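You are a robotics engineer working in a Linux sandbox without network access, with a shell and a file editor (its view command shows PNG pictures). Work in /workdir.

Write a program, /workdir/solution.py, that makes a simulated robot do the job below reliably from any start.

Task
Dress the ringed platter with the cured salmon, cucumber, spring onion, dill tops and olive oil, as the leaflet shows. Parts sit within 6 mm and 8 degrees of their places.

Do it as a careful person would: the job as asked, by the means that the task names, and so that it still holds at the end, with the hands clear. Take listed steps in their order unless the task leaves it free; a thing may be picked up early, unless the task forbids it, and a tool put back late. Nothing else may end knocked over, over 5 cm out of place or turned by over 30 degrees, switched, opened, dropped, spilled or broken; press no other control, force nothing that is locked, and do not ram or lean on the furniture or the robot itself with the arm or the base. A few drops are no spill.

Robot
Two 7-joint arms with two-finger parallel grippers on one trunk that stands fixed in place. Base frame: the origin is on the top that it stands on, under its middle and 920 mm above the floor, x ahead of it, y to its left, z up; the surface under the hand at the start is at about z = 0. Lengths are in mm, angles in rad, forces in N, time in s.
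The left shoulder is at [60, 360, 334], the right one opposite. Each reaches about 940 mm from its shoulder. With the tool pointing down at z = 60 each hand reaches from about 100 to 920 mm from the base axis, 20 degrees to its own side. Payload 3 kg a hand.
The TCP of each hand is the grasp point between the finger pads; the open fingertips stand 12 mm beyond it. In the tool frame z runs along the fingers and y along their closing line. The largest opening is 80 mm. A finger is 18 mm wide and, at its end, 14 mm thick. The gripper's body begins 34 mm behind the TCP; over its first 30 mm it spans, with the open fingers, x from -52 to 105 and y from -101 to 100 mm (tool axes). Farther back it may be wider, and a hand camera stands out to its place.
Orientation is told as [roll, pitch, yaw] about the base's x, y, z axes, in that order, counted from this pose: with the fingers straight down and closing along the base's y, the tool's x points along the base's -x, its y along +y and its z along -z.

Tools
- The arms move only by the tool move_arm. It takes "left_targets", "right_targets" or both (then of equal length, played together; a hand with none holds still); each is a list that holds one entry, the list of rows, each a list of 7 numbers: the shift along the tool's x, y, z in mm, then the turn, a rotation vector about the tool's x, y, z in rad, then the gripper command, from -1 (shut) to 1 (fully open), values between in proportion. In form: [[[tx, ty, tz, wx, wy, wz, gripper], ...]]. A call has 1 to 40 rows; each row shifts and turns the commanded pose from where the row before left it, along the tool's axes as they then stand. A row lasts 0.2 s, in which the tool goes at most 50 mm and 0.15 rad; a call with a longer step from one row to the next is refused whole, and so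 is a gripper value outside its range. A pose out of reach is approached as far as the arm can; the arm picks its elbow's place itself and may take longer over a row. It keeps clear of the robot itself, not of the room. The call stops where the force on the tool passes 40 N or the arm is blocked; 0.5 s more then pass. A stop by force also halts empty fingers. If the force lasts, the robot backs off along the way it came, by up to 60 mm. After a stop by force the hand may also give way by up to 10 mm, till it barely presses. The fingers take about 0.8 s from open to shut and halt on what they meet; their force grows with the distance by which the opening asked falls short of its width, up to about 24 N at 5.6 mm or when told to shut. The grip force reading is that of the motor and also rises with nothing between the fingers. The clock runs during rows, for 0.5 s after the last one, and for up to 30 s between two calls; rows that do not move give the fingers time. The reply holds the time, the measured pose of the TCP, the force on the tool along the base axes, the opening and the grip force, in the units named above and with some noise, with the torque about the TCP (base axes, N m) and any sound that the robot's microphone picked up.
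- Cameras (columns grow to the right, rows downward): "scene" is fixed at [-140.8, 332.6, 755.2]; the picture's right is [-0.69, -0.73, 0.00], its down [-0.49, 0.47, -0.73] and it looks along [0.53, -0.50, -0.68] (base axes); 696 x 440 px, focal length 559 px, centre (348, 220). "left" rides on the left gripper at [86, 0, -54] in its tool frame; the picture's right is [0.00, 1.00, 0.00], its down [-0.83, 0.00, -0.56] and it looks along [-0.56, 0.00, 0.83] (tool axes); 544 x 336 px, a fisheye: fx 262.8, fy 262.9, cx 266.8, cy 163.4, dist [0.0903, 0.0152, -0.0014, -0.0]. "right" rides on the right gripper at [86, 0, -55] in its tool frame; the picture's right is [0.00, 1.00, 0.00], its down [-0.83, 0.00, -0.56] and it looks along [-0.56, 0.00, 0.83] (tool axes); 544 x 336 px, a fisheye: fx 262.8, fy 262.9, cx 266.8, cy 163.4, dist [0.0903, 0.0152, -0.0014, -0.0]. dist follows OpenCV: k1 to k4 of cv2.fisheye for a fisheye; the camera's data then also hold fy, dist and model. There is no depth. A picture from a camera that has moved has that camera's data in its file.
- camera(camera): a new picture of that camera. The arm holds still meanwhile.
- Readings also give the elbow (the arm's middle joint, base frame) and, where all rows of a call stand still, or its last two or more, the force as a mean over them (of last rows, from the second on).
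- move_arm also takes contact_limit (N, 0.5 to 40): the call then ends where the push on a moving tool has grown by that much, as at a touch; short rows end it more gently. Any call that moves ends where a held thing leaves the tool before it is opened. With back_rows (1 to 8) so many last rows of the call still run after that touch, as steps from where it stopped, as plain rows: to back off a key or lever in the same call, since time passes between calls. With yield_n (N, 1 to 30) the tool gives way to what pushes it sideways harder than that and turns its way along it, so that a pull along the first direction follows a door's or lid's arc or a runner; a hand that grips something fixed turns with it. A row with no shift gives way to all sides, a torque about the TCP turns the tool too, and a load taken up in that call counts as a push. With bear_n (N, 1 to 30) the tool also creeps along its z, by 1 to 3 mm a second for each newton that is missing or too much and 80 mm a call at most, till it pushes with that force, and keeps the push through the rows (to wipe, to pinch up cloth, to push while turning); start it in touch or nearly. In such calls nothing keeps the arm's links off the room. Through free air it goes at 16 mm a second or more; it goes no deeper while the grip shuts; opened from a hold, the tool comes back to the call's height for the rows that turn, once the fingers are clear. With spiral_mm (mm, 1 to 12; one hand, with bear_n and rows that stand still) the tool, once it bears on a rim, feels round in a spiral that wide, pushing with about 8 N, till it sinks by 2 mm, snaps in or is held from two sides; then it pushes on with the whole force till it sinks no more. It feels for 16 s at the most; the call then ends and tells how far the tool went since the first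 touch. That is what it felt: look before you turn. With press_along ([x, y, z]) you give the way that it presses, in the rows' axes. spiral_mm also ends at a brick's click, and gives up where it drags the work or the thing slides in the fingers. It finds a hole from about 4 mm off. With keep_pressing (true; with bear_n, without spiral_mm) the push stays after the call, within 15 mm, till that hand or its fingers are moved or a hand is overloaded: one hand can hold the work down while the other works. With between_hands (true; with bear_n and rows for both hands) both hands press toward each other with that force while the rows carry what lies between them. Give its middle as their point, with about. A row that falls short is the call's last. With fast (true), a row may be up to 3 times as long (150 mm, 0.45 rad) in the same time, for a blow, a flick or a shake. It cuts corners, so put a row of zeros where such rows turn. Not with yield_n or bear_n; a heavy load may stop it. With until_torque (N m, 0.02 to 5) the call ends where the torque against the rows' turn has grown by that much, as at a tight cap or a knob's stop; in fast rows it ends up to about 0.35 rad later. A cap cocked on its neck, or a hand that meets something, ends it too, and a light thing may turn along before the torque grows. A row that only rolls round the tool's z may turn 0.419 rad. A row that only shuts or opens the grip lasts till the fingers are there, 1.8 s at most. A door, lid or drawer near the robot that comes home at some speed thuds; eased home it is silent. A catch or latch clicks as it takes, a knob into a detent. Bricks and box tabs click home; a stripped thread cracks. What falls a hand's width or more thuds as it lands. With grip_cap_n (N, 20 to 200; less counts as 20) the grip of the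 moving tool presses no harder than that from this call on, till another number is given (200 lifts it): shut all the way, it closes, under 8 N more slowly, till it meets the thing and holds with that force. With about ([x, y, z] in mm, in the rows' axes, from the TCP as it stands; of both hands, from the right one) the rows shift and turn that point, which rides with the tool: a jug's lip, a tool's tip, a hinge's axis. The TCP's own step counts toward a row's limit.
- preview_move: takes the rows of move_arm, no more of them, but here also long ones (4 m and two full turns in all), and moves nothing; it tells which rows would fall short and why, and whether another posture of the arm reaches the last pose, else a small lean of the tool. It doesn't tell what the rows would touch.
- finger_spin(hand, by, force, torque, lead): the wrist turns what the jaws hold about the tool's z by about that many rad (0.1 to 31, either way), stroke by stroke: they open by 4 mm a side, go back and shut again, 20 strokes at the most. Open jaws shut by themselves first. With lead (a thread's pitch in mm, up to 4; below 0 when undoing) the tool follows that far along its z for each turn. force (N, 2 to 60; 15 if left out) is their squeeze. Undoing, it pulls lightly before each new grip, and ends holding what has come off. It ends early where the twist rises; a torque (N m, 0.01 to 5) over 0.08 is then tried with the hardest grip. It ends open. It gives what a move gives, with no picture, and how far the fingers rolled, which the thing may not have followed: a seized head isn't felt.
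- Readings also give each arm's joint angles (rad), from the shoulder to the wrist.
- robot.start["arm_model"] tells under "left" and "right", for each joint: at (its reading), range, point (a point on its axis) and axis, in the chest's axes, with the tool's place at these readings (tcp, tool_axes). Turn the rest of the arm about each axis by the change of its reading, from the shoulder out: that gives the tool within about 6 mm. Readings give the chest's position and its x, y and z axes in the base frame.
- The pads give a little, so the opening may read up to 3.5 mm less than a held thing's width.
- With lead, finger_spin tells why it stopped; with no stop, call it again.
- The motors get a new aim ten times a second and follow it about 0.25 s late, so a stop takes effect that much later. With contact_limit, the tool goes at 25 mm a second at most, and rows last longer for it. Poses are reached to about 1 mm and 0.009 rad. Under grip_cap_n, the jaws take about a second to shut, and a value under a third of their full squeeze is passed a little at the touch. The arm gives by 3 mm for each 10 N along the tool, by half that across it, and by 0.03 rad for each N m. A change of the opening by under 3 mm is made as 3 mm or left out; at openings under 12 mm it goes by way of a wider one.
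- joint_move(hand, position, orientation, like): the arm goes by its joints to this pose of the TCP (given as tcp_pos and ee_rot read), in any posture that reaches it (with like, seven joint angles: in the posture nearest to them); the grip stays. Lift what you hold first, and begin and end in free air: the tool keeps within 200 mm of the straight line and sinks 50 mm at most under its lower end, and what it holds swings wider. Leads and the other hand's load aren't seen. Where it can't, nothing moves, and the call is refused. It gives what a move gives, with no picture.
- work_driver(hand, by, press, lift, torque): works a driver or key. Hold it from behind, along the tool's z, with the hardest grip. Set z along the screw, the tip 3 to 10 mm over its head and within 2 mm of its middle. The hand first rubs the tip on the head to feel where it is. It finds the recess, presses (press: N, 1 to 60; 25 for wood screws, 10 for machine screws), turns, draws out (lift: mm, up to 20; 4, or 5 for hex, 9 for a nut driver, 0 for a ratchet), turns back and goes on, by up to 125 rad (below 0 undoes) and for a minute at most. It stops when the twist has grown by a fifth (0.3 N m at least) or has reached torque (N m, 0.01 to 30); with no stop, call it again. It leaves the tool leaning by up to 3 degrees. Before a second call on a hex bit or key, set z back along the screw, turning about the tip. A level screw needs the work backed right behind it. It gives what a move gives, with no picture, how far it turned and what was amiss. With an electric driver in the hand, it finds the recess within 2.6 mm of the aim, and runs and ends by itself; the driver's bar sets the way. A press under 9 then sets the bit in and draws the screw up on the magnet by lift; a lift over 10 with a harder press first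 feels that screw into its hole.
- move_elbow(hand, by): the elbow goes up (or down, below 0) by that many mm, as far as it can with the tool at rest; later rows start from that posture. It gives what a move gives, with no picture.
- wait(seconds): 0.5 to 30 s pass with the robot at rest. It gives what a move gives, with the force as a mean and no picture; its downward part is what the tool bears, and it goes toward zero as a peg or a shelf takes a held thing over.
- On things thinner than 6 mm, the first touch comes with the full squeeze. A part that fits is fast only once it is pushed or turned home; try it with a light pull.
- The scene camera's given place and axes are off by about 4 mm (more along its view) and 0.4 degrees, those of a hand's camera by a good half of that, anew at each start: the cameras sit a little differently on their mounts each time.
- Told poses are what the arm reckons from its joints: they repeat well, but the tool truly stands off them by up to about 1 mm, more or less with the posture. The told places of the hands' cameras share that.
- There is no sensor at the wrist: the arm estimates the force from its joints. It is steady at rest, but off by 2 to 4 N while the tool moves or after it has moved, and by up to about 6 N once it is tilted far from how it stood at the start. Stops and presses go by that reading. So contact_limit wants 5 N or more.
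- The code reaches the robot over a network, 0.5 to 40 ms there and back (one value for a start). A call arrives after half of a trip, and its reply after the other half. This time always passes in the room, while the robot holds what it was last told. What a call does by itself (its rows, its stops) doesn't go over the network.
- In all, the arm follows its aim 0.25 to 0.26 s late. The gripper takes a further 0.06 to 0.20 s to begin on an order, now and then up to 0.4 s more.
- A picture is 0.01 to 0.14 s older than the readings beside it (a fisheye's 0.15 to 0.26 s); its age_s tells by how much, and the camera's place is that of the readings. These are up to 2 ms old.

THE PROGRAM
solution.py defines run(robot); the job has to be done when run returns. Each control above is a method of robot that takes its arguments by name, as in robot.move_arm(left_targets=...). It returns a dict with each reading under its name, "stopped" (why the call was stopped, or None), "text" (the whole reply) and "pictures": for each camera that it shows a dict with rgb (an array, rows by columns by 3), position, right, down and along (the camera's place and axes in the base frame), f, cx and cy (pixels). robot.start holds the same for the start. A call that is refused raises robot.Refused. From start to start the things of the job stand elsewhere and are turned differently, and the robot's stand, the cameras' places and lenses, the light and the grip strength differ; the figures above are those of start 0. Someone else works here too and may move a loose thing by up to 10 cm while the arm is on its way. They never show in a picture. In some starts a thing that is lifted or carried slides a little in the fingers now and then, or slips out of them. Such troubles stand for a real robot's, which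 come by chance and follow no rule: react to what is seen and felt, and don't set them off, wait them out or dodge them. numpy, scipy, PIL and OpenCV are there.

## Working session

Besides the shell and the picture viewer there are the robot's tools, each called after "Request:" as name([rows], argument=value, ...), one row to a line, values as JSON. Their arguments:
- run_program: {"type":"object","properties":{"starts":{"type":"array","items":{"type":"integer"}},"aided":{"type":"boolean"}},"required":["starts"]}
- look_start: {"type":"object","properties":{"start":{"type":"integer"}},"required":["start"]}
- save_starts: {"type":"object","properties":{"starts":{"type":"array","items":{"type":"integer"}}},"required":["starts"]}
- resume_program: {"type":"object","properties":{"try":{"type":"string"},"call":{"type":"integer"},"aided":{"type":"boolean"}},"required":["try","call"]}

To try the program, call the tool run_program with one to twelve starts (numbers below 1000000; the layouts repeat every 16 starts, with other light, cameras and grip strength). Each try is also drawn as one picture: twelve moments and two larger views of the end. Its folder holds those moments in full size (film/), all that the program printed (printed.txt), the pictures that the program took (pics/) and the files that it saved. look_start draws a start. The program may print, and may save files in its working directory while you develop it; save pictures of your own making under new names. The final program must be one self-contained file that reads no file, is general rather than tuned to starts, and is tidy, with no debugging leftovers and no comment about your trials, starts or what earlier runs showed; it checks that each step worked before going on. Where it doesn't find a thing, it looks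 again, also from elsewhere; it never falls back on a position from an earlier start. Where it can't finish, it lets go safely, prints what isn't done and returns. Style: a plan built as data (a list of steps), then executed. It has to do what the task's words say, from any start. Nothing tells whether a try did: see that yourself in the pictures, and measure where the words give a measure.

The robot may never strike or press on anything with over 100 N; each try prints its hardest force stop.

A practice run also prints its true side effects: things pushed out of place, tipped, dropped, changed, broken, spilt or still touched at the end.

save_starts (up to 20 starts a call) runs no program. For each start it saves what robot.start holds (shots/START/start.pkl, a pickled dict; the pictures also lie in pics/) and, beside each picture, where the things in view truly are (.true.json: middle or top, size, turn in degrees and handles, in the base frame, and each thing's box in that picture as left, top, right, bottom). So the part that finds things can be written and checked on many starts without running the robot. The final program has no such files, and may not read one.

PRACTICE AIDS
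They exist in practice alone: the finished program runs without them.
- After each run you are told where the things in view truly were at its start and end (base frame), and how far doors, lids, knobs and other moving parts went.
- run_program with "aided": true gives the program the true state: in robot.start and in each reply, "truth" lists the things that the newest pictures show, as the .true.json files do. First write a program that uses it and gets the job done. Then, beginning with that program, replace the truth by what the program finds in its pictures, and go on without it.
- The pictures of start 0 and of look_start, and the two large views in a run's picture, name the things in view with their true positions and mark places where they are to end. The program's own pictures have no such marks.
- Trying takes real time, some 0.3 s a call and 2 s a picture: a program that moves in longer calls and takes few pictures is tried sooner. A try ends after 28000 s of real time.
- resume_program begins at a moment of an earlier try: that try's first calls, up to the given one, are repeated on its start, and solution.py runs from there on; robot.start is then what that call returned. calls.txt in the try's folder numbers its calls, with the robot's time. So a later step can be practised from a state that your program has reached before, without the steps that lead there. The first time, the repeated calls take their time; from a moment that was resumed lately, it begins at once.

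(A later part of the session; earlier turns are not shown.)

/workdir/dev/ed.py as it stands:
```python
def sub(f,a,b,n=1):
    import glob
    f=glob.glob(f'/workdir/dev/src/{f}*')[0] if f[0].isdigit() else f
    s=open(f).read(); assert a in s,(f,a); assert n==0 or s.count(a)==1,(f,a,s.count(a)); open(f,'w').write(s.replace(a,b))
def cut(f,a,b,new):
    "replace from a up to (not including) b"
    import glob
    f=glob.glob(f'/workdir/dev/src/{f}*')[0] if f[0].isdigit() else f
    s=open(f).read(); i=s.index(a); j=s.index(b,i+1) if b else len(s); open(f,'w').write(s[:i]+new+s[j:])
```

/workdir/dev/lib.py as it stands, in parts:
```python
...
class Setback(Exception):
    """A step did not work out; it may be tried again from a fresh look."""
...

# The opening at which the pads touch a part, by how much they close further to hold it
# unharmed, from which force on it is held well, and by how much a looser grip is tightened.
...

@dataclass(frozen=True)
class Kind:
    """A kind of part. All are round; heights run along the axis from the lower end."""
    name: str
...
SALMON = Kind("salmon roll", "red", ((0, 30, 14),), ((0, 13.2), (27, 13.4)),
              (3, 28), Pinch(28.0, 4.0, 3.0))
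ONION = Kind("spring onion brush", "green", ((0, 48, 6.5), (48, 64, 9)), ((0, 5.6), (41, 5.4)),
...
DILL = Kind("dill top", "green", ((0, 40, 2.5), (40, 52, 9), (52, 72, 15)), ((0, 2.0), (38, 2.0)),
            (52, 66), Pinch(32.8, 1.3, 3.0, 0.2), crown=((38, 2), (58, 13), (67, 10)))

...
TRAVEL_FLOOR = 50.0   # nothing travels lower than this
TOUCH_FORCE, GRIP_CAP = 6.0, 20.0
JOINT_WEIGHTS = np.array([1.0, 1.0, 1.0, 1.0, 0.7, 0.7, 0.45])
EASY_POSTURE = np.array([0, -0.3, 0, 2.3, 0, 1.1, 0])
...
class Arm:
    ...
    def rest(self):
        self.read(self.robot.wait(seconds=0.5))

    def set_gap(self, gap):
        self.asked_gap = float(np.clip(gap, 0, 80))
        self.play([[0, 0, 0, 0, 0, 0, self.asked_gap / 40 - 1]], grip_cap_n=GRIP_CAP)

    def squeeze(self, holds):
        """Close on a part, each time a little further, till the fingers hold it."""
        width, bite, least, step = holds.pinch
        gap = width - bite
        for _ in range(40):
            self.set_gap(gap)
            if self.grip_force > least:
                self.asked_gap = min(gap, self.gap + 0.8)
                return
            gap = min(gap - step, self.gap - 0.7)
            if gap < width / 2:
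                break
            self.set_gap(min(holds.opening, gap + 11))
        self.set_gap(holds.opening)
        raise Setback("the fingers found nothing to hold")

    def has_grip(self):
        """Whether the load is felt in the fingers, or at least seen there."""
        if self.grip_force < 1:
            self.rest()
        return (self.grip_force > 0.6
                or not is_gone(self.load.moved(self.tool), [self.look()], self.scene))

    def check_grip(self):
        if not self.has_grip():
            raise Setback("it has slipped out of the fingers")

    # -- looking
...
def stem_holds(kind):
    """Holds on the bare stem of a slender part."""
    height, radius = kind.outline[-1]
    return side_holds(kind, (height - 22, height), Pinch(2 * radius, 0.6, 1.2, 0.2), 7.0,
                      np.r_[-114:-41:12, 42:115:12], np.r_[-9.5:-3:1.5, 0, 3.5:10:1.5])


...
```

```bash
cd /workdir/dev; cat x_dev.py; cat s.py; cat s42.py; cat k.sh; ls /workdir; ls /workdir/runs 2>/dev/null | tail -30
```

```text
# ---- development wrapper
import pickle,time,sys,copy,traceback
np.set_printoptions(precision=1,suppress=True,linewidth=200)
LOG=[];TR=[[]];CLOCK=[0];OUT=open('dev.txt','w')
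def say(*a): print(f'{CLOCK[0]:6.0f} v{len(LOG)}',*a,file=OUT,flush=True)
def pp(p): return f'{p.kind.name[-4:]} {p.middle} t{p.tilt/DEG:.0f}' if p else 'None'
def near(p):
    T=[t for t in TR[0] if t['name'][-4:]==p.kind.name[-4:]]
    if not T: return ''
    t=min(T,key=lambda t:norm(p.middle-t['centre']));return f"| err {p.middle-t['centre']} T{t['tilt']}"
def raw(p): return p and (p.kind.name,p.foot,p.axis,p.step and PLAN.index(p.step))
def hook(cls,name,after=None,before=None):
    f=getattr(cls,name) if cls else globals()[name]
    def g(*a,**k):
        b=before and before(*a,**k)
        try: r=f(*a,**k)
        except Setback as e: say('  setback in',name,e);raise
        after and after(r,*a,**k);return r
    setattr(cls,name,g) if cls else globals().__setitem__(name,g)
_run=run;_print=print;SEEN=[]
def print(*a,**k):
    if k: return _print(*a,**k)
    say('PRINT',*a);SEEN.append(a)
    if len(SEEN)<4 or 'views' in a: _print(*a)
def run(robot):
    t0=time.time();C=[]
    for n in ('camera','move_arm','joint_move','wait'):
        def w(f=getattr(robot,n),n=n,**k):
            d=f(**k);CLOCK[0]=d.get('time',CLOCK[0])
            if n=='camera': TR[0]=d.get('truth') or []
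            if d.get('stopped'): say('  STOP',n,d['stopped'][11:75])
            return d
        setattr(robot,n,w)
    hook(Cook,'__init__',lambda r,s,*a:C.append(s))
    def view(r,s,picture,lens,tool,gap,bodies):
        arm=[a for a in C[0].arms if a.lens is lens][0];sc=C[0].scene
        tag=[f.name for f in traceback.extract_stack() if f.name not in('g','view','look','look_at','<listcomp>')][-3:]
        LOG.append(dict(picture=dict(picture,rgb=cv2.imencode('.png',picture['rgb'])[1]),tool=tool,gap=gap,bodies=bodies.astype(np.float32),tag=tag,side=arm.side,truth=TR[0],time=CLOCK[0],
            parts=[raw(p) for p in sc.parts],arms={a.side:dict(tool=a.tool,q=a.q,gap=a.gap,load=raw(a.load),opening=a.opening) for a in C[0].arms},step=STEP[0]))
    STEP=[None];hook(View,'__init__',view)
    def st(s,step): STEP[0]=PLAN.index(step);s.is_done(step) or say('==',describe(step))
    hook(Cook,'attempt',before=st)
    hook(Lookout,'sweep',lambda r,s,*a:say('sweep',len(s.scene.parts),[pp(p) for p in s.scene.loose_parts()]))
    hook(Lookout,'inspect',lambda r,s,p:say('inspect',pp(r),r and near(r),'n',len(s.scene.parts)))
    hook(Lookout,'search_round',lambda r,s,p:say('search',p,len(s.scene.parts),pp(s.scene.parts[-1])))
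    def desc(g,arms,p,seat):
        t=g.approach.tool;l=p.moved(inverse(t));h=carried(inverse(p.frame),t[None,:3,3])[0]
        say(f"plan {g.arm.side} {type(g.goal).__name__}{getattr(g.goal,'standing','')} cost {g.cost:.1f} lean {angle_between(t[:3,2],-UP)/DEG*np.sign(t[2,0]):.0f} axis {np.degrees(np.arctan2(l.axis[0],-l.axis[2])):.0f} h {h[2]:.0f} off {norm(h[:2]):.0f} w {g.holds.pinch.width}")
    hook(None,'plan_grasp',desc)
    hook(Arm,'set_gap',lambda r,s,*a:traceback.extract_stack()[-3].name=='squeeze' and (s.grip_force>.5 or s.asked_gap<33) and say('squeeze ask %.1f gap'%s.asked_gap,s.gap,'F',s.grip_force))
    hook(Arm,'move',lambda r,s,t,*a,**k:r>.8 and say('move short',(s.tool-t)[:3,3],'F',s.grip_force))
    hook(Arm,'travel');hook(Arm,'travel_to_any');hook(Cook,'take');hook(Cook,'deliver')
    def ft(r,guess,views,scene,doubt,but=()):
        who=traceback.extract_stack()[-3].name
        if who in('take','measure_seated','measure_load'): say(' fit',who,'moved',r[0].middle-guess.middle,'%.0f deg a%.2f'%(angle_between(r[0].axis,guess.axis)/DEG,r[1]),pp(r[0]),near(r[0]),*([a.error for a in C[0].arms] if who!='take' else []))
    hook(None,'fit',ft)
    def state(arm,p=None):
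        if p is None: robot.camera(camera=arm.other.side);p=arm.load.moved(arm.tool)
        T=[t for t in TR[0] if norm((np.array(t['centre'])-p.middle)[:2])<20];b=unit(p.belly*[1,1,0]);F=np.array([b,np.cross(UP,b)])
        d=[t for t in T if 'dill' in t['name']];s=[t for t in T if 'salmon' in t['name']]
        o=min((C[0].place(q) for q in PLAN[1:]),key=lambda q:norm((q-p.middle)[:2]))
        return ' '.join(f"{t['name'][0]} T{t['tilt']} {F@(t['centre']-o)} z{t['centre'][2]:.0f}" for t in d+s)
    def vf(s,part,step,w):
        try: vf0(s,part,step,w)
        finally:
            if part.kind is DILL and TR[0]: robot.wait(seconds=10);robot.camera(camera=w[-1].side);say('after',state(None,part))
    vf0=Cook.verify;Cook.verify=vf
    hook(Cook,'lower',lambda r,s,arm,t:arm.load.kind is DILL and TR[0] and say('lowered',state(arm)))
    def lg(s,arm,way):
        l=arm.load
        if l.kind is DILL:
            if l.moved(arm.tool).tilt<.3 and TR[0]: say('before',state(arm))
            T=[t for t in TR[0] if 'dill' in t['name'] and norm(t['centre']-l.moved(arm.tool).middle)<40];sd=np.degrees(np.arctan2(arm.tool[1,0],arm.tool[0,0]));b=l.moved(arm.tool).belly
            say(f"release {arm.side} side {sd:.0f} gap {arm.gap} stem y {l.at(58)[1]:.1f} belly {(np.degrees(np.arctan2(b[1],b[0]))-sd+180)%360-180:.0f} spin",T and round((T[0]['yaw']-sd+180)%360-180))
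    hook(Cook,'let_go',before=lg)
    hook(None,'is_gone',lambda r,p,*a:r and say('GONE',pp(p),traceback.extract_stack()[-3].name))
    EXTRA(locals())
    try: _run(robot)
    except Exception: say(traceback.format_exc());print(traceback.format_exc()[-600:])
    finally:
        sc=dict(vars(C[0].scene));sc['parts']=[raw(p) for p in sc['parts']]
        pickle.dump((LOG[:70],sc,{a.side:(a.lens.correction,a.lens.white) for a in C[0].arms}),open('log.pkl','wb'));[pickle.dump(LOG[i:i+70],open(f'log_{i:03d}.pkl','wb')) for i in range(70,len(LOG),70)];print(len(LOG),'views',round(time.time()-t0),'s');OUT.close()
def EXTRA(env): pass
"summary of the dill steps of a batch"
import re,glob,sys
for f in sorted(glob.glob(f'/workdir/runs/{sys.argv[1]}*/dev.txt')):
    on=False;out=[];rel=[];low=[]
    for l in open(f):
        l=re.sub(r' +',' ',l).replace('[ ','[').replace(' ]',']')
        if ' == ' in l: on='dill' in l
        if not on: continue
        m=re.search(r'plan (\w)\w+ (\w{4})\w* cost \S+ lean (\S+) axis (\S+)',l)
        if m: out.append(['S' if m[2]=='Seat' else 'o',m[4],'',''])
        m=re.search(r'squeeze ask (\S+) gap (\S+) F (\S+)',l)
        if m:
            out[-1][2]=f'{float(m[2]):.0f}/{float(m[3]):.0f}'
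            if float(m[3])>12: out[-1][3]+='H'
        if 'PRINT' in l and 'slipped' in l: out[-1][3]+='SLIP'
        if 'PRINT' in l and 'shifted' in l: out[-1][3]+='sh'
        if 'PRINT' in l and 'missed' in l: out[-1][3]+='miss'
        if 'left the tool' in l and 'STOP' in l: out[-1][3]+='L'
        m=re.search(r'lowered (.*)',l)
        if m: low.append(m[1])
        m=re.search(r'(v\d+) before (.*)',l)
        if m: rel.append(m[1]+' '+out[-1][2]+' '+'|'.join(low[-2:]*(len(sys.argv)>2)+[m[2]]))
        m=re.search(r'release (\w).* spin (-?\d+)',l)
        if m and rel and 'sp' not in rel[-1]: rel[-1]+=f' {m[1]} sp{m[2]}'
        m=re.search(r'after (.*)',l)
        if m: rel[-1]+=' -> '+m[1].split(' s T')[0]
    print(f.split('/')[-2],' '.join(f'{a}{b}:{c}{d}' for a,b,c,d in out))
    for r in rel: print(' ',r.replace(' z33','').replace('s T0 [','s[').replace(' z54','').replace('d T','T').replace(' [','['))
import glob,re,sys
for f in sorted(glob.glob(f'../runs/{sys.argv[1]}_*/dev.txt')):
    on=False;out=[]
    for l in open(f):
        if ' == ' in l:
            if out: print(f.split('/')[2][-3:],' '.join(out))
            on='salmon' in l;out=[]
        m=re.search(r'squeeze ask (\S+) gap (\S+) F (\S+)',l)
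        if on and m: out.append('/'.join(m.groups()))
        m=re.search(r'plan (\w)\w+ (\w+) cost \S+ lean (\S+) axis (\S+) h (\S+) off (\S+)',l)
        if on and m: out.append('['+' '.join(m.groups())+']')
#!/bin/bash
# k.sh run kindword [exclude]: the log of the steps with that word
awk -v w="$2" '/ == /{on=index($0,w)} on' /workdir/runs/$1/dev.txt | grep -v -E "setback in|fit take|changed by as|the force on the tool changed|sweep|move short \[[- ]*[01]\.[0-9 ][- ]*[01]\.[0-9 ][- ]*[01]\.[0-9 ]?\]|${3:-zzzz}" | sed -E 's/ +/ /g; s/^ ?[0-9]+ //; s/\[ /[/g; s/fit measure_load moved/ML/; s/fit measure_seated moved/MS/; s/\] \[[-0-9. ]*\]$/]/; s/(T[0-9]+) \[.*/\1/; s/PRINT the [a-z ]* on /P /; s/ n 1[0-9]$//' | python3 -c "
import sys,re
last=''
for l in sys.stdin:
    l=l.rstrip();m=re.search(r'squeeze ask (\S+) gap (\S+) F (\S+)',l)
    if m: print(' '+'/'.join(m.groups()),end='');continue
    if ' ML ' in l and l.split()[:2]==last.split()[:2]: continue
    print('\n'+l[:120],end='');last=l
print()"
dev
pics
runs
shots
solution.py
start0
tr.py
v
041_start117
041_start120
041_start122
041_start129
041_start98
041_start99
042_start108
043_start108
044_start108
045_start108
046_start108
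047_start108
048_start108
049_start108
050_start108
051_start108
052_start108
053_start107
053_start130
053_start131
053_start132
053_start133
053_start134
053_start135
053_start136
053_start137
053_start138
053_start139
053_start98
054_start136
```

```bash
cd /workdir/dev; python3 s42.py 041 | cut -c1-200; echo; python3 s42.py 037 | cut -c1-200; cat ../runs/054_start136/printed.txt | head -40; cat ../solution.py | head -40
```

```text
102 [r Seat 54 54 34 4] 27.6/27.7/0.4 27.1/27.0/1.1 26.4/26.2/0.9 25.6/26.2/2.7
102 [r Seat 0 -0 31 0] 27.6/27.7/1.1 27.1/27.4/1.2 26.8/26.6/0.1 25.9/25.8/2.1
102 [r Seat 0 0 31 0] 27.6/27.7/0.9 27.1/27.0/1.1 26.4/26.6/1.6
107 [r Seat 0 0 31 0] 27.6/28.1/1.4 27.4/27.5/1.3 26.9/25.6/2.4
107 [r Seat -18 -18 34 4] 27.6/26.5/2.7
107 [r StopoverTrue 42 -48 23 4] 27.6/27.5/0.9 26.9/27.1/1.5 26.6/26.2/2.3 [r Seat -0 -0 31 0] 27.6/26.0/2.5
108 [r Seat 0 0 31 0] 27.6/27.7/1.2 27.1/27.3/1.4 26.8/27.3/1.3 26.6/26.9/2.3
108 [l Seat -18 -18 34 4]
108 [r Seat 12 12 34 4] 27.6/27.7/0.1 26.9/26.9/0.8 26.3/26.5/1.2 25.9/26.1/1.8
108 [l Seat -18 -18 34 4] 27.6/27.7/0.6 27.1/26.9/0.0 26.1/26.5/1.0 25.9/26.1/0.2 25.4/25.7/1.1 25.1/21.1/12.8 25.6/25.7/0.7 25.1/25.4/0.9 24.8/21.8/16.5 25.3/25.7/0.7 25.1/25.7/0.3 24.9/25.0/1.2 24.4
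111 [r Seat 0 0 31 0] 27.6/27.7/1.0 27.1/27.3/1.2 26.8/26.9/1.2 26.3/26.9/1.7
111 [r Seat 0 0 31 0] 27.6/28.1/1.7
111 [l Seat -12 -12 34 4] 27.6/24.6/15.0 28.1/28.5/0.8 27.9/28.1/1.6
113 [l Seat -12 -12 34 4] 27.6/27.7/1.2 27.1/26.9/0.1 26.1/26.5/1.4 25.9/26.1/2.4
113 [l Seat -12 -12 34 4] 27.6/27.3/0.6 26.8/26.5/0.5 25.9/26.1/1.6
113 [r Seat 36 36 34 0] 27.6/26.5/2.5
115 [r Seat 0 0 31 0] 27.6/27.7/1.1 27.1/27.7/0.1 26.9/27.7/3.1
115 [r Seat 0 -0 31 0] 27.6/27.7/1.6
115 [r Seat 36 36 34 0] 27.6/26.1/2.6
115 [r Seat -12 -12 34 4] 27.6/27.7/1.6
117 [r Seat 0 0 31 0] 27.6/27.6/1.0 27.1/26.9/0.6 26.3/26.4/2.3
117 [l Seat -0 -0 31 0] 27.6/26.4/2.6
117 [l Seat -12 -12 34 4] 27.6/27.8/0.9 27.2/27.1/0.9 26.6/26.9/2.2
120 [r Seat 0 0 31 0] 27.6/28.1/1.5 27.4/27.3/1.6
120 [r Seat 0 0 31 0] 27.6/27.8/0.1 27.1/27.0/0.9 26.4/26.4/1.0 25.8/25.8/0.0 25.1/25.2/1.6
120 [r Seat -14 -36 34 0] 27.6/27.8/0.8 27.2/27.3/1.7
122 [r Seat 0 0 31 0] 27.6/28.1/0.9 27.4/27.4/1.2 26.8/27.0/1.9
122 [l Seat -0 0 31 0] 27.6/28.1/1.0 27.4/27.4/0.8 26.8/26.6/0.0 25.9/25.9/0.9 25.3/25.2/1.5 24.6/24.8/1.8
122 [r Seat 0 0 31 0] 27.6/24.5/19.3 28.1/28.1/0.1 27.4/27.4/0.9 26.8/25.6/3.3
129 [l Seat -12 -12 34 4] 27.6/27.7/1.2 27.1/27.3/1.6
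129 [l Seat -12 -12 34 4] 27.6/27.7/0.6 27.1/27.1/0.6 26.6/26.7/0.9 26.1/22.7/1.3 22.1/22.7/7.2 22.6/23.5/3.9
129 [r Seat -12 -12 34 4] 27.6/28.1/0.1 27.4/27.5/1.1 26.9/27.5/1.6
t98 [r Seat -0 0 31 0] 27.6/26.0/2.2
t98 [l Seat 0 -0 31 0] 27.6/27.7/0.9 27.1/26.9/1.1 26.3/26.3/2.0
t98 [r StopoverTrue 42 -48 23 4] 27.6/26.3/2.8 [r Seat 0 0 31 0] 27.6/26.4/2.4
t99 [r Seat 0 0 31 0]
t99 [r Seat -0 0 31 0] 27.6/27.8/1.5 27.2/26.0/2.1
t99 [l Seat -30 -30 34 0] 27.6/26.3/2.1
t99 [r Seat 0 -0 31 0] 27.6/27.8/1.1 27.2/25.7/2.0

100 [r Seat -12 -12 34 4] 26.7/26.9/0.6 26.2/26.5/1.2 25.8/26.3/1.5 25.6/25.9/1.6
100 [r Seat 54 54 34 4] 26.7/25.5/2.9
100 [r Seat -0 -0 31 0] 26.7/26.9/0.9 26.2/26.7/2.3
102 [r Seat 54 54 34 4] 26.7/27.0/0.9 26.3/26.2/2.0
102 [r Seat 0 -0 31 0] 26.7/27.0/1.2 26.3/26.6/1.6
102 [r Seat -0 0 31 0] 26.7/27.0/0.7 26.3/26.6/1.3 25.9/26.2/2.3
103 [r Seat -0 0 31 0] 26.7/25.6/2.2
103 [r StopoverTrue 36 -54 23 4] 26.7/27.4/1.7 [l Seat 0 -0 31 0] 26.7/27.0/1.8
103 [r Seat 0 0 31 0] 26.7/25.6/2.9
105 [r Seat -0 0 31 0] 26.7/26.9/1.8
105 [l Seat -18 -18 34 4] 26.7/26.1/2.3
105 [r StopoverTrue 42 -48 23 4] 26.7/27.0/1.7 [r Seat 0 0 31 0] 26.7/26.7/1.9
107 [r Seat 0 0 31 0] 26.7/25.6/2.5
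107 [r Seat -18 -18 34 4] 26.7/25.8/2.7
107 [r StopoverTrue 42 -48 23 4] 26.7/26.0/2.8 [r Seat -0 0 31 0] 26.7/26.9/1.2 26.2/26.2/1.9
108 [r Seat -0 0 31 0] 26.7/27.3/1.8
108 [l Seat -18 -18 34 4]
108 [r Seat 0 0 31 0] 26.7/27.7/1.6
108 [l Seat -18 -18 34 4] 26.7/27.3/1.4 26.5/26.5/1.1 25.8/26.5/1.3 25.6/26.1/1.6
109 [r Seat -12 -12 34 4] 26.7/26.9/1.5 26.2/25.4/2.5
109 [r Seat 0 0 31 0] 26.7/26.9/2.0
109 [l Seat -30 -30 34 0] 26.7/26.9/1.7
110 [r Seat 6 6 31 0] 26.7/25.2/17.9
110 [r Seat 6 6 31 0] 26.7/26.9/0.0 25.9/24.4/4.9
110 [l StopoverTrue 54 54 23 8]
110 [r Seat -12 -12 34 4] 26.7/26.9/1.3 26.2/26.3/1.5 25.6/26.3/2.0
110 [r StopoverTrue 54 54 23 8] 26.7/26.9/1.4 26.2/26.6/2.0 [r Seat -0 0 31 0] 26.7/27.2/1.0 26.5/26.6/1.5 25.9/26.0/1.2 25.3/25.8/1.5 25.1/25.5/1.5 24.8/25.2/1.9
111 [r Seat 0 -0 31 0] 26.7/22.6/12.0
111 [r Seat 0 0 31 0] 26.7/25.4/17.7
111 [r Seat 0 0 31 0] 26.7/25.7/18.8
111 [r Seat -6 -6 31 0] 26.7/26.9/7.0
t96 [r Seat 0 0 31 0] 26.7/27.0/2.3
t96 [l StopoverFalse 50 140 14 15] 30.2/30.0/0.4 29.3/30.0/2.3 [l Seat -30 60 34 4] 26.7/27.2/2.3
t96 [l Seat -30 -30 34 0] 26.7/27.2/1.2 26.5/27.0/2.7
t98 [r Seat -0 0 31 0] 26.7/25.5/2.4
t98 [r Seat 0 -0 31 0] 26.7/25.3/3.5
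t98 [r StopoverTrue 42 -48 23 4] 26.7/26.1/2.6 [r Seat 0 -0 31 0] 26.7/26.9/1.6
t99 [r Seat 0 0 31 0] 26.7/25.5/1.5 24.8/25.2/2.7
t99 [r Seat 36 36 34 0] 26.7/26.3/0.5 25.6/25.7/0.9 25.0/25.0/0.8 24.3/24.4/1.6
t99 [r Seat -12 -12 34 4] 26.7/26.0/2.5
29 > 0.9:0.3/0,0.3/0.0 0.0 0.0 0.0
28.5 > 0.9:-0.4/0,-0.4/0.0 0.0 0.2 0.1 0.0 0.1
28 > 1.2:0.1/0,0.1/0.2 0.0 0.1 0.1 0.1 0.0 0.1 0.0 0.1 0.0
27.6 > 1.3:0.1/1,0.1/1.3 0.1 0.0 0.0 0.0 0.0 0.1 0.1 0.1 0.0 0.1 0.1 0.1 0.1
27.2 > 0.9:0.5/0,0.5/0.1 0.0 0.0 0.1 0.0 0.2 0.1 0.1 0.1 0.1 0.0 0.1 0.0 0.0
26.8 > 0.9:0.6/2,0.6/2.6 2.0 3.1 2.8 1.9 1.1:-1.3/3,-1.3/2.7 2.7 3.1 3.3 2.6 2.8 2.6 2.9 2.6
26.4 > 1.6:-0.2/0,0.2/0.8 0.4 0.1 0.0 0.0 0.1 0.1 0.1 0.0 0.0 0.0 0.1 0.1 0.1
26 > 0.9:0.6/2,0.6/2.5 2.7 2.7 3.0 2.6 2.4 2.7 2.9 2.7 3.0 2.4 2.6 2.5 2.9
def run(robot):
    def g(*gaps,dz=0,**k):
        return robot.move_arm(right_targets=[[[0,0,dz*(-1)**i,0,0,0,x/40-1] for i,x in enumerate(gaps)]],**k)
    g(38,grip_cap_n=200)
    for a,n in ((29,4),(28.5,6),(28,10),(27.6,14),(27.2,14),(26.8,14),(26.4,14),(26,14)):
        out=[]
        for i in range(n):
            t0=g(42)['time'];r=g(a);w=robot.wait(seconds=.5);d=r['time']-t0
            odd=max(r['right_grip_force'],w['right_grip_force'])>4.5 or min(r['right_finger_gap'],w['right_finger_gap'])<a-.5 or d>1.25 or i==0
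            out.append('%.1f:%.1f/%.0f,%.1f/%.1f'%(d,r['right_finger_gap']-a,r['right_grip_force'],w['right_finger_gap']-a,w['right_grip_force']) if odd else '%.1f'%w['right_grip_force'])
        print(a,'>',' '.join(out))
    g(40)
```

```bash
cd /workdir/dev; sed -e "s/'salmon' in l/'dill' in l/" -e "s/^        m=re.search(r'plan/        if on and 'PRINT' in l: out.append('!'+l.split(':')[-1].strip()[:22])\n        m=re.search(r'plan/" s42.py > s43.py; echo "    if out: print(f.split('/')[2][-3:],' '.join(out))" >> s43.py; python3 s43.py 037 | sed -E 's/\[([lr]) (S[a-z]*)[A-Za-z]* [-0-9]+ ([-0-9]+) [0-9]+ [0-9]+\]/[\2 \3]/g; s/Stopover/o/g; s/Seat/S/g' | cut -c1-420
```

```text
100 [o -86] 32.8/32.8/0.0 31.8/31.9/0.0 30.9/30.8/0.0 29.8/29.9/0.2 28.9/28.3/4.6 [S -42] 31.5/31.5/0.2 30.5/30.9/0.8 30.2/30.6/1.7 29.9/30.6/2.2 29.7/30.4/2.8 29.5/28.1/20.7 30.0/29.6/4.3
100 [o 75] 32.0/32.0/0.0 31.0/30.9/0.1 29.9/30.0/0.0 29.0/29.0/0.0 28.0/28.5/0.0 27.5/27.6/0.1 26.6/26.7/0.9 26.0/26.3/1.2 25.6/26.1/2.2 25.4/26.0/2.8 25.2/26.0/2.6 25.0/24.3/22.0 25.5/26.1/2.0 25.3/26.0/2.7 25.1/25.4/9.5 [S -36] 31.5/32.0/0.0 31.0/31.2/0.6 30.5/30.9/1.8 30.2/30.7/2.3 30.0/30.6/2.3 29.8/30.6/2.6 29.6/28.3/20.7 30.1/28.3/20.0 30.6/30.9/1.0 30.2/30.6/1.8 29.9/30.6/2.1 29.7/30.4/3.2
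100 [o -95] 33.1/33.1/0.6 32.4/32.9/2.2 32.2/32.8/2.4 32.0/32.8/2.4 31.8/30.4/21.1 32.3/30.4/20.3 32.8/32.9/1.4 32.2/32.8/1.4 32.0/32.6/2.1 31.8/30.3/20.8 32.3/30.4/20.3 32.8/32.9/1.2 32.2/32.6/2.0 31.9/32.6/2.9 31.7/31.2/21.6 32.2/32.8/1.6 32.0/32.6/2.1 31.8/32.5/2.6 31.6/30.2/20.9 32.1/30.2/19.2 32.6/32.8/1.2 32.1/32.5/1.9 31.8/32.4/1.9 31.6/32.4/2.7 31.4/31.2/22.8 31.9/32.5/2.1 31.7/32.4/2.0 31.5/31.5/23.0 32.0/32
100 [o -80] 33.5/30.9/18.3 32.9/32.4/5.1 [S -42] 31.5/31.5/0.3 30.8/30.9/1.4 30.2/30.7/2.2 30.0/30.6/2.0 29.8/28.1/19.7 30.3/30.6/1.3 29.9/30.4/1.4 29.7/30.3/2.0 29.5/30.2/2.2 29.3/27.9/20.5 29.8/28.2/20.2 30.3/30.6/0.7 29.9/30.3/1.5 29.6/30.2/2.3 29.4/30.2/2.1 29.2/27.9/20.8 29.7/27.9/20.8 30.2/30.6/1.2 29.9/30.3/2.1 29.6/30.2/2.4 29.4/30.2/2.1 29.2/27.9/21.2 29.7/27.9/19.9 30.2/30.6/1.4 29.9/30.2/2.0 29.5/30.2/2.5 
100 [S -42] 31.5/31.5/0.1 30.5/28.3/18.5 31.0/31.3/0.2 30.3/28.2/18.8 30.8/31.2/0.0 30.2/30.6/1.1 29.9/30.3/1.3 29.6/30.2/2.5 29.4/30.2/1.9 29.2/27.9/21.1 29.7/29.5/4.4 !1813 v229 PRINT 229 vi
102 [o 89] 32.8/33.1/0.1 32.1/31.9/0.1 30.9/31.2/0.1 30.2/30.0/0.0 29.0/28.9/0.1 27.9/28.1/0.0 27.1/27.0/0.0 26.0/26.2/2.0 25.5/25.8/2.6 25.1/25.8/3.1 [S -42] 31.5/31.5/0.1 30.5/30.8/0.0 29.8/30.0/1.5 29.3/30.0/2.2 29.1/29.6/2.4 28.9/29.6/3.4
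102 [o 78] 32.8/32.7/0.1 31.7/31.5/0.0 30.5/30.8/0.0 29.8/29.6/0.1 28.6/26.2/24.4 29.1/26.2/21.8 29.6/29.6/0.5 28.9/29.3/2.3 28.6/28.1/5.2 [S -42] 31.5/31.9/0.0 30.9/31.2/0.8 30.5/30.8/1.8 30.1/30.4/2.0 29.7/30.4/2.5 29.5/30.0/2.9 29.3/30.0/3.4
102 [S -54] 31.5/31.9/0.0 30.9/31.2/0.8 30.5/30.8/1.6 30.1/30.4/2.8 29.7/30.4/2.4 29.5/30.4/3.2 !1662 v228 PRINT 228 vi
103 [o 67] 32.8/33.1/0.0 32.1/32.0/0.1 31.0/31.0/0.2 30.0/29.9/0.1 28.9/29.2/0.1 28.2/28.1/0.1 27.1/27.4/0.3 26.7/25.9/5.9 [S -42] 31.5/31.3/0.0 30.3/31.0/1.7 30.1/30.2/2.2 29.5/30.2/2.8 29.3/30.2/3.6
103 [S 6] 31.5/31.7/0.0 30.7/31.0/0.0 30.0/29.9/0.7 29.2/29.5/1.6 28.8/29.2/3.0 28.5/28.8/2.2 28.1/28.4/2.4 27.7/27.7/1.8 27.0/27.0/0.9 26.3/26.3/0.1 25.3/25.6/1.4 24.9/24.8/1.3 24.1/24.8/2.1 23.9/24.1/2.3 23.4/24.8/5.1
103 [S -54] 31.5/32.0/0.2 31.0/31.0/0.4 30.3/30.6/1.8 29.9/30.2/3.0 29.5/30.2/3.6 !1429 v207 PRINT 207 vi
105 [S -48] 31.5/32.0/0.0 31.0/31.1/0.1 30.1/30.5/1.8 29.8/30.2/2.7 29.5/30.0/2.7 29.3/29.9/2.9 29.1/29.9/3.4
105 [o -102] 32.8/32.8/0.1 31.8/31.8/0.1 30.8/30.8/0.1 29.8/29.8/0.0 28.8/28.8/0.1 27.8/27.8/0.0 26.8/26.8/0.0 25.8/26.0/0.6 25.3/25.5/2.1 24.8/25.2/3.3 [S -42] 31.5/32.0/0.0 31.0/31.0/0.1 30.0/30.0/0.0 29.0/29.0/0.0 28.0/28.0/0.0 27.0/27.0/0.0 26.0/26.3/1.2 25.6/26.0/2.2 25.3/25.7/2.8 25.0/25.6/3.1 !it has shifted in the 
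105 [S -48] 31.5/31.6/0.1 30.6/30.9/1.4 30.2/30.4/2.2 29.7/30.2/2.7 29.5/30.1/3.3 !1522 v211 PRINT 211 vi
107 [o -75] 32.0/31.9/0.2 30.9/31.1/0.1 30.1/30.0/0.0 29.0/29.0/0.0 28.0/27.9/0.0 26.9/27.1/0.4 26.4/26.7/2.6 26.0/26.5/3.1 [S -54] 31.5/31.9/0.0 30.9/31.3/1.0 30.6/30.7/2.0 30.0/30.4/2.7 29.7/30.4/3.1
107 [o 76] 32.4/32.5/0.3 31.8/31.9/1.5 31.2/31.5/2.6 30.8/31.5/3.3 [S -36] 31.5/31.5/0.0 30.5/29.8/5.7
107 [S -30] 31.5/31.9/0.0 30.9/31.3/1.0 30.6/30.7/1.8 30.0/30.4/3.0 29.7/30.2/3.7 !1498 v218 PRINT 218 vi
108 [o -74] 32.9/33.1/0.0 32.1/32.0/0.0 31.0/30.8/0.0 29.8/30.0/0.1 29.0/28.9/0.0 27.9/28.1/0.1 27.1/27.3/0.2 26.3/26.9/1.2 26.1/26.5/2.2 25.8/26.5/2.9 25.6/26.5/2.4 25.4/26.5/2.1 25.2/26.1/3.5 [S -42] 31.5/32.0/0.1 31.0/31.2/0.8 30.5/30.8/1.3 30.1/30.8/1.6 29.9/30.4/1.7 29.7/30.4/2.4 29.5/30.4/2.5 29.3/30.4/1.9 29.1/30.4/2.4 28.9/29.6/8.5
108 [S -42] 31.5/32.0/0.1 31.0/31.2/1.3 30.5/30.8/1.8 30.1/30.4/2.2 29.7/30.4/2.2 29.5/30.4/2.1 29.3/30.4/2.6 29.1/28.1/20.6 29.6/28.1/19.3 30.1/30.4/0.9 29.7/30.4/1.6 29.5/30.4/2.1 29.3/30.0/2.4 29.1/30.0/2.1 28.9/30.0/2.2 28.7/29.2/8.4
108 [S -42] 31.5/31.6/0.1 30.6/31.2/1.2 30.4/30.8/2.2 30.1/30.8/2.5 29.9/30.4/2.3 29.7/30.4/2.5 29.5/30.4/2.3 29.3/30.4/1.8 29.1/30.4/2.8 28.9/30.4/3.0 28.7/30.0/3.9 !1478 v205 PRINT 205 vi
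109 [o 114] 32.5/32.8/0.1 31.8/31.6/0.0 30.6/30.4/0.0 29.4/29.6/0.0 28.6/28.5/0.0 27.5/27.7/0.0 26.7/26.9/1.6 26.2/26.9/2.1 26.0/26.5/2.7 25.8/26.5/2.3 25.6/23.8/23.7 26.1/26.1/1.7 25.4/26.1/2.4 25.2/25.7/2.9 25.0/23.8/25.4 25.5/23.8/23.4 26.0/26.1/0.9 25.4/26.1/2.2 25.2/25.7/2.7 25.0/23.8/25.4 25.5/23.8/24.1 26.0/26.1/1.7 25.4/26.1/2.6 25.2/25.7/2.8 25.0/23.8/25.4 25.5/25.0/26.8 26.0/25.4/5.2 [S -42] 31.5/31.6/0.3 3
109 [S -36] 31.5/31.6/0.1 30.6/30.8/1.4 30.1/30.4/1.8 29.7/30.4/2.0 29.5/30.0/2.8 29.3/27.7/24.6 29.8/27.7/23.8 30.3/29.6/4.4
109 [S -48] 31.5/32.0/0.1 31.0/31.2/0.8 30.5/30.4/1.2 29.7/27.7/22.7 30.2/30.4/1.9 29.7/30.4/2.3 29.5/30.0/2.6 29.3/27.7/25.1 29.8/29.6/5.7 !1497 v201 PRINT 201 vi
110 !no hand can take the d
110 [S -54] 31.5/31.6/0.0 30.6/31.1/1.5 30.4/30.5/2.2 29.8/30.5/1.8 29.6/30.5/2.4 29.4/30.5/2.7 29.2/30.5/2.7 29.0/29.4/9.2
110 !no hand can take the d
110 [o 90] 3.4/3.6/0.1 11.0/10.6/0.0 2.6/3.4/1.4 [S -42] 31.5/31.9/0.1 30.9/31.1/0.2 30.1/30.8/1.5 29.9/30.5/2.2 29.7/30.5/2.6 29.5/30.2/2.6 29.3/30.2/2.2 29.1/30.2/2.4 28.9/29.4/9.1
110 !no dill top is to be s
110 [o -92] 32.6/32.8/0.0 31.8/32.2/1.5 31.5/32.2/2.4 31.3/32.2/2.4 31.1/31.9/2.4 30.9/31.9/2.6 30.7/31.1/9.1 [S -42] 31.5/31.6/0.1 30.6/31.1/0.8 30.4/30.8/1.7 30.1/30.8/2.6 29.9/30.5/2.5 29.7/30.5/2.6 29.5/30.5/3.1 !1856 v254 PRINT 254 vi
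111 [S -48] 31.5/32.0/0.0 31.0/31.2/0.0 30.2/30.8/1.0 30.0/30.8/2.1 29.8/30.8/2.3 29.6/30.8/1.8 29.4/39.4/0.0 29.2/30.4/3.3
111 [S -48] 31.5/32.0/0.1 31.0/31.2/0.6 30.5/30.8/1.5 30.1/30.4/1.5 29.7/30.4/2.4 29.5/30.4/2.8 29.3/30.4/1.8 29.1/29.6/7.0
t96 [o -76] 32.2/32.2/0.0 31.2/31.2/0.1 30.2/30.2/0.0 29.2/29.2/0.1 28.2/26.8/1.8 26.1/26.5/2.2 25.8/26.5/2.7 25.6/26.5/2.4 25.4/26.0/10.7 [S -42] 31.5/32.0/0.1 31.0/31.2/0.8 30.5/30.8/1.8 30.1/30.5/2.3 29.8/30.5/3.0 29.6/30.2/2.6 29.4/30.2/2.9 29.2/27.8/23.7 29.7/27.8/22.6 30.2/29.5/4.4
t96 [o -76] 32.0/32.2/0.9 31.5/32.0/1.8 31.3/31.5/2.0 30.8/31.5/2.4 30.6/31.5/2.7 30.4/30.8/5.0 [S -36] 31.5/31.8/0.1 30.8/31.0/0.5 30.3/30.5/1.5 29.8/30.5/2.0 29.6/30.2/2.7 29.4/30.2/2.5 29.2/27.8/24.1 29.7/28.0/23.1 30.2/30.5/1.5 29.8/30.2/1.8 29.5/30.2/2.3 29.3/30.0/3.1
t96 [S -42] 31.5/31.8/0.0 30.8/31.0/0.1 30.0/28.0/22.1 30.5/31.0/0.6 30.3/30.5/1.6 29.8/30.2/2.1 29.5/30.2/2.6 29.3/30.0/2.7 29.1/27.5/23.8 29.6/30.0/1.4 29.3/30.0/2.1 29.1/29.8/2.5 28.9/29.8/3.2 !1580 v215 PRINT 215 vi
t98 [o 82] 32.0/32.0/0.0 31.0/31.0/0.1 30.0/30.0/0.0 29.0/29.0/0.1 28.0/28.1/0.0 27.1/27.1/0.8 26.4/26.6/2.4 25.9/26.3/2.7 25.6/26.1/3.5 [S -42] 31.5/31.8/0.1 30.8/31.0/1.0 30.3/30.5/2.3 29.8/30.2/2.4 29.5/30.0/3.7
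t98 [o 83] 32.4/32.5/1.8 31.8/32.0/2.9 31.3/31.8/3.5 [S -42] 31.5/31.8/0.1 30.8/31.0/1.0 30.3/30.4/2.0 29.7/30.1/2.8 29.4/29.9/4.0
t98 [o 75] 32.0/32.0/0.1 31.0/31.0/0.0 30.0/30.0/0.1 29.0/29.0/0.0 28.0/28.1/0.0 27.1/27.1/0.7 26.4/26.6/1.3 25.9/26.3/3.5 [S -36] 31.5/31.4/0.1 30.4/27.7/29.7 30.9/30.7/0.8 30.0/30.2/2.1 29.5/30.0/2.8 29.3/29.7/3.5 !1682 v240 PRINT 240 vi
t99 [S -54] 31.5/32.0/0.2 31.0/31.2/0.4 30.5/30.7/1.3 30.0/30.4/2.8 29.7/30.4/2.8 29.5/30.2/3.1
t99 [S -42] 31.5/32.0/0.0 31.0/31.2/0.4 30.5/30.7/2.0 30.0/30.4/2.4 29.7/30.4/2.6 29.5/30.2/3.6
t99 [S -42] 31.5/32.0/0.2 31.0/31.2/0.2 30.2/30.7/1.7 30.0/30.4/2.4 29.7/30.4/3.7 !1381 v199 PRINT 199 vi
```

```bash
cd /workdir/dev; cat > /tmp/e.py <<'EOF'
from ed import *
cut('30','# The opening at which the pads touch','\n\n@dataclass(frozen=True)','''# The opening at which the pads touch a part, by how much they close further to hold it, from which
# force on it is held well, by how much a looser grip is tightened, and which force would harm it.
Pinch = namedtuple("Pinch", "width bite least step most", defaults=[1.5, np.inf])
''')
sub('30','Pinch(28.0, 4.0, 3.0)','Pinch(28.0, 0.3, 1.5, 0.35, 6.0)')
sub('30','Pinch(32.8, 1.3, 3.0, 0.2)','Pinch(32.8, 1.0, 3.0, 0.4, 12.0)')
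sub('70','Pinch(2 * radius, 0.6, 1.2, 0.2)','Pinch(2 * radius, 0.6, 1.2, 0.2, 12.0)')
sub('60','TOUCH_FORCE, GRIP_CAP = 6.0, 20.0\n','TOUCH_FORCE = 6.0     # the push on a moving tool that counts as a touch\nFELT_GRIP = 0.7       # the grip force that tells of something between the fingers\n')
sub('60',', grip_cap_n=GRIP_CAP','')
cut('60','    def squeeze(self, holds):','    def has_grip','''    def squeeze(self, holds):
        """Close on a part, each time a little further, till the fingers hold it.

        A soft part keeps giving way, so each touch lowers the force that is asked for.
        """
        width, bite, least, step, most = holds.pinch
        gap = width - bite
        for _ in range(40):
            self.set_gap(gap)
            force = self.grip_force
            if least < force < most:
                self.asked_gap = min(gap, self.gap + 0.8)
                return
            self.set_gap(min(holds.opening, gap + 11))
            if force >= most:
                self.rest()
                gap += 0.8
            elif force > FELT_GRIP:
                gap, least = gap - step, 0.85 * least
            else:
                gap -= max(step, 0.55)
            if gap < width / 2:
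                break
        self.set_gap(holds.opening)
        raise Setback("the fingers found nothing to hold")

''')
EOF
PYTHONPATH=. python3 /tmp/e.py; sed -n 1,10p src/30_scene.py; ./mk.sh lib.py src/*.py; ./mk.sh ../solution.py src/*.py x_dev.py; python3 -c "import lib"; cat ed.py mk.sh
```

```text
# ---------------------------------------------------------------- the things on the counter

# The opening at which the pads touch a part, by how much they close further to hold it, from which
# force on it is held well, by how much a looser grip is tightened, and which force would harm it.
Pinch = namedtuple("Pinch", "width bite least step most", defaults=[1.5, np.inf])


@dataclass(frozen=True)
class Kind:
    """A kind of part. All are round; heights run along the axis from the lower end."""
def sub(f,a,b,n=1):
    import glob
    f=glob.glob(f'/workdir/dev/src/{f}*')[0] if f[0].isdigit() else f
    s=open(f).read(); assert a in s,(f,a); assert n==0 or s.count(a)==1,(f,a,s.count(a)); open(f,'w').write(s.replace(a,b))
def cut(f,a,b,new):
    "replace from a up to (not including) b"
    import glob
    f=glob.glob(f'/workdir/dev/src/{f}*')[0] if f[0].isdigit() else f
    s=open(f).read(); i=s.index(a); j=s.index(b,i+1) if b else len(s); open(f,'w').write(s[:i]+new+s[j:])
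#!/bin/bash
# usage: mk.sh out file...   joins the source parts
out=$1; shift
python3 - "$out" "$@" <<'P'
import sys
open(sys.argv[1],'w').write('\n\n'.join(open(f).read().rstrip('\n')+'\n' for f in sys.argv[2:]))
P
```

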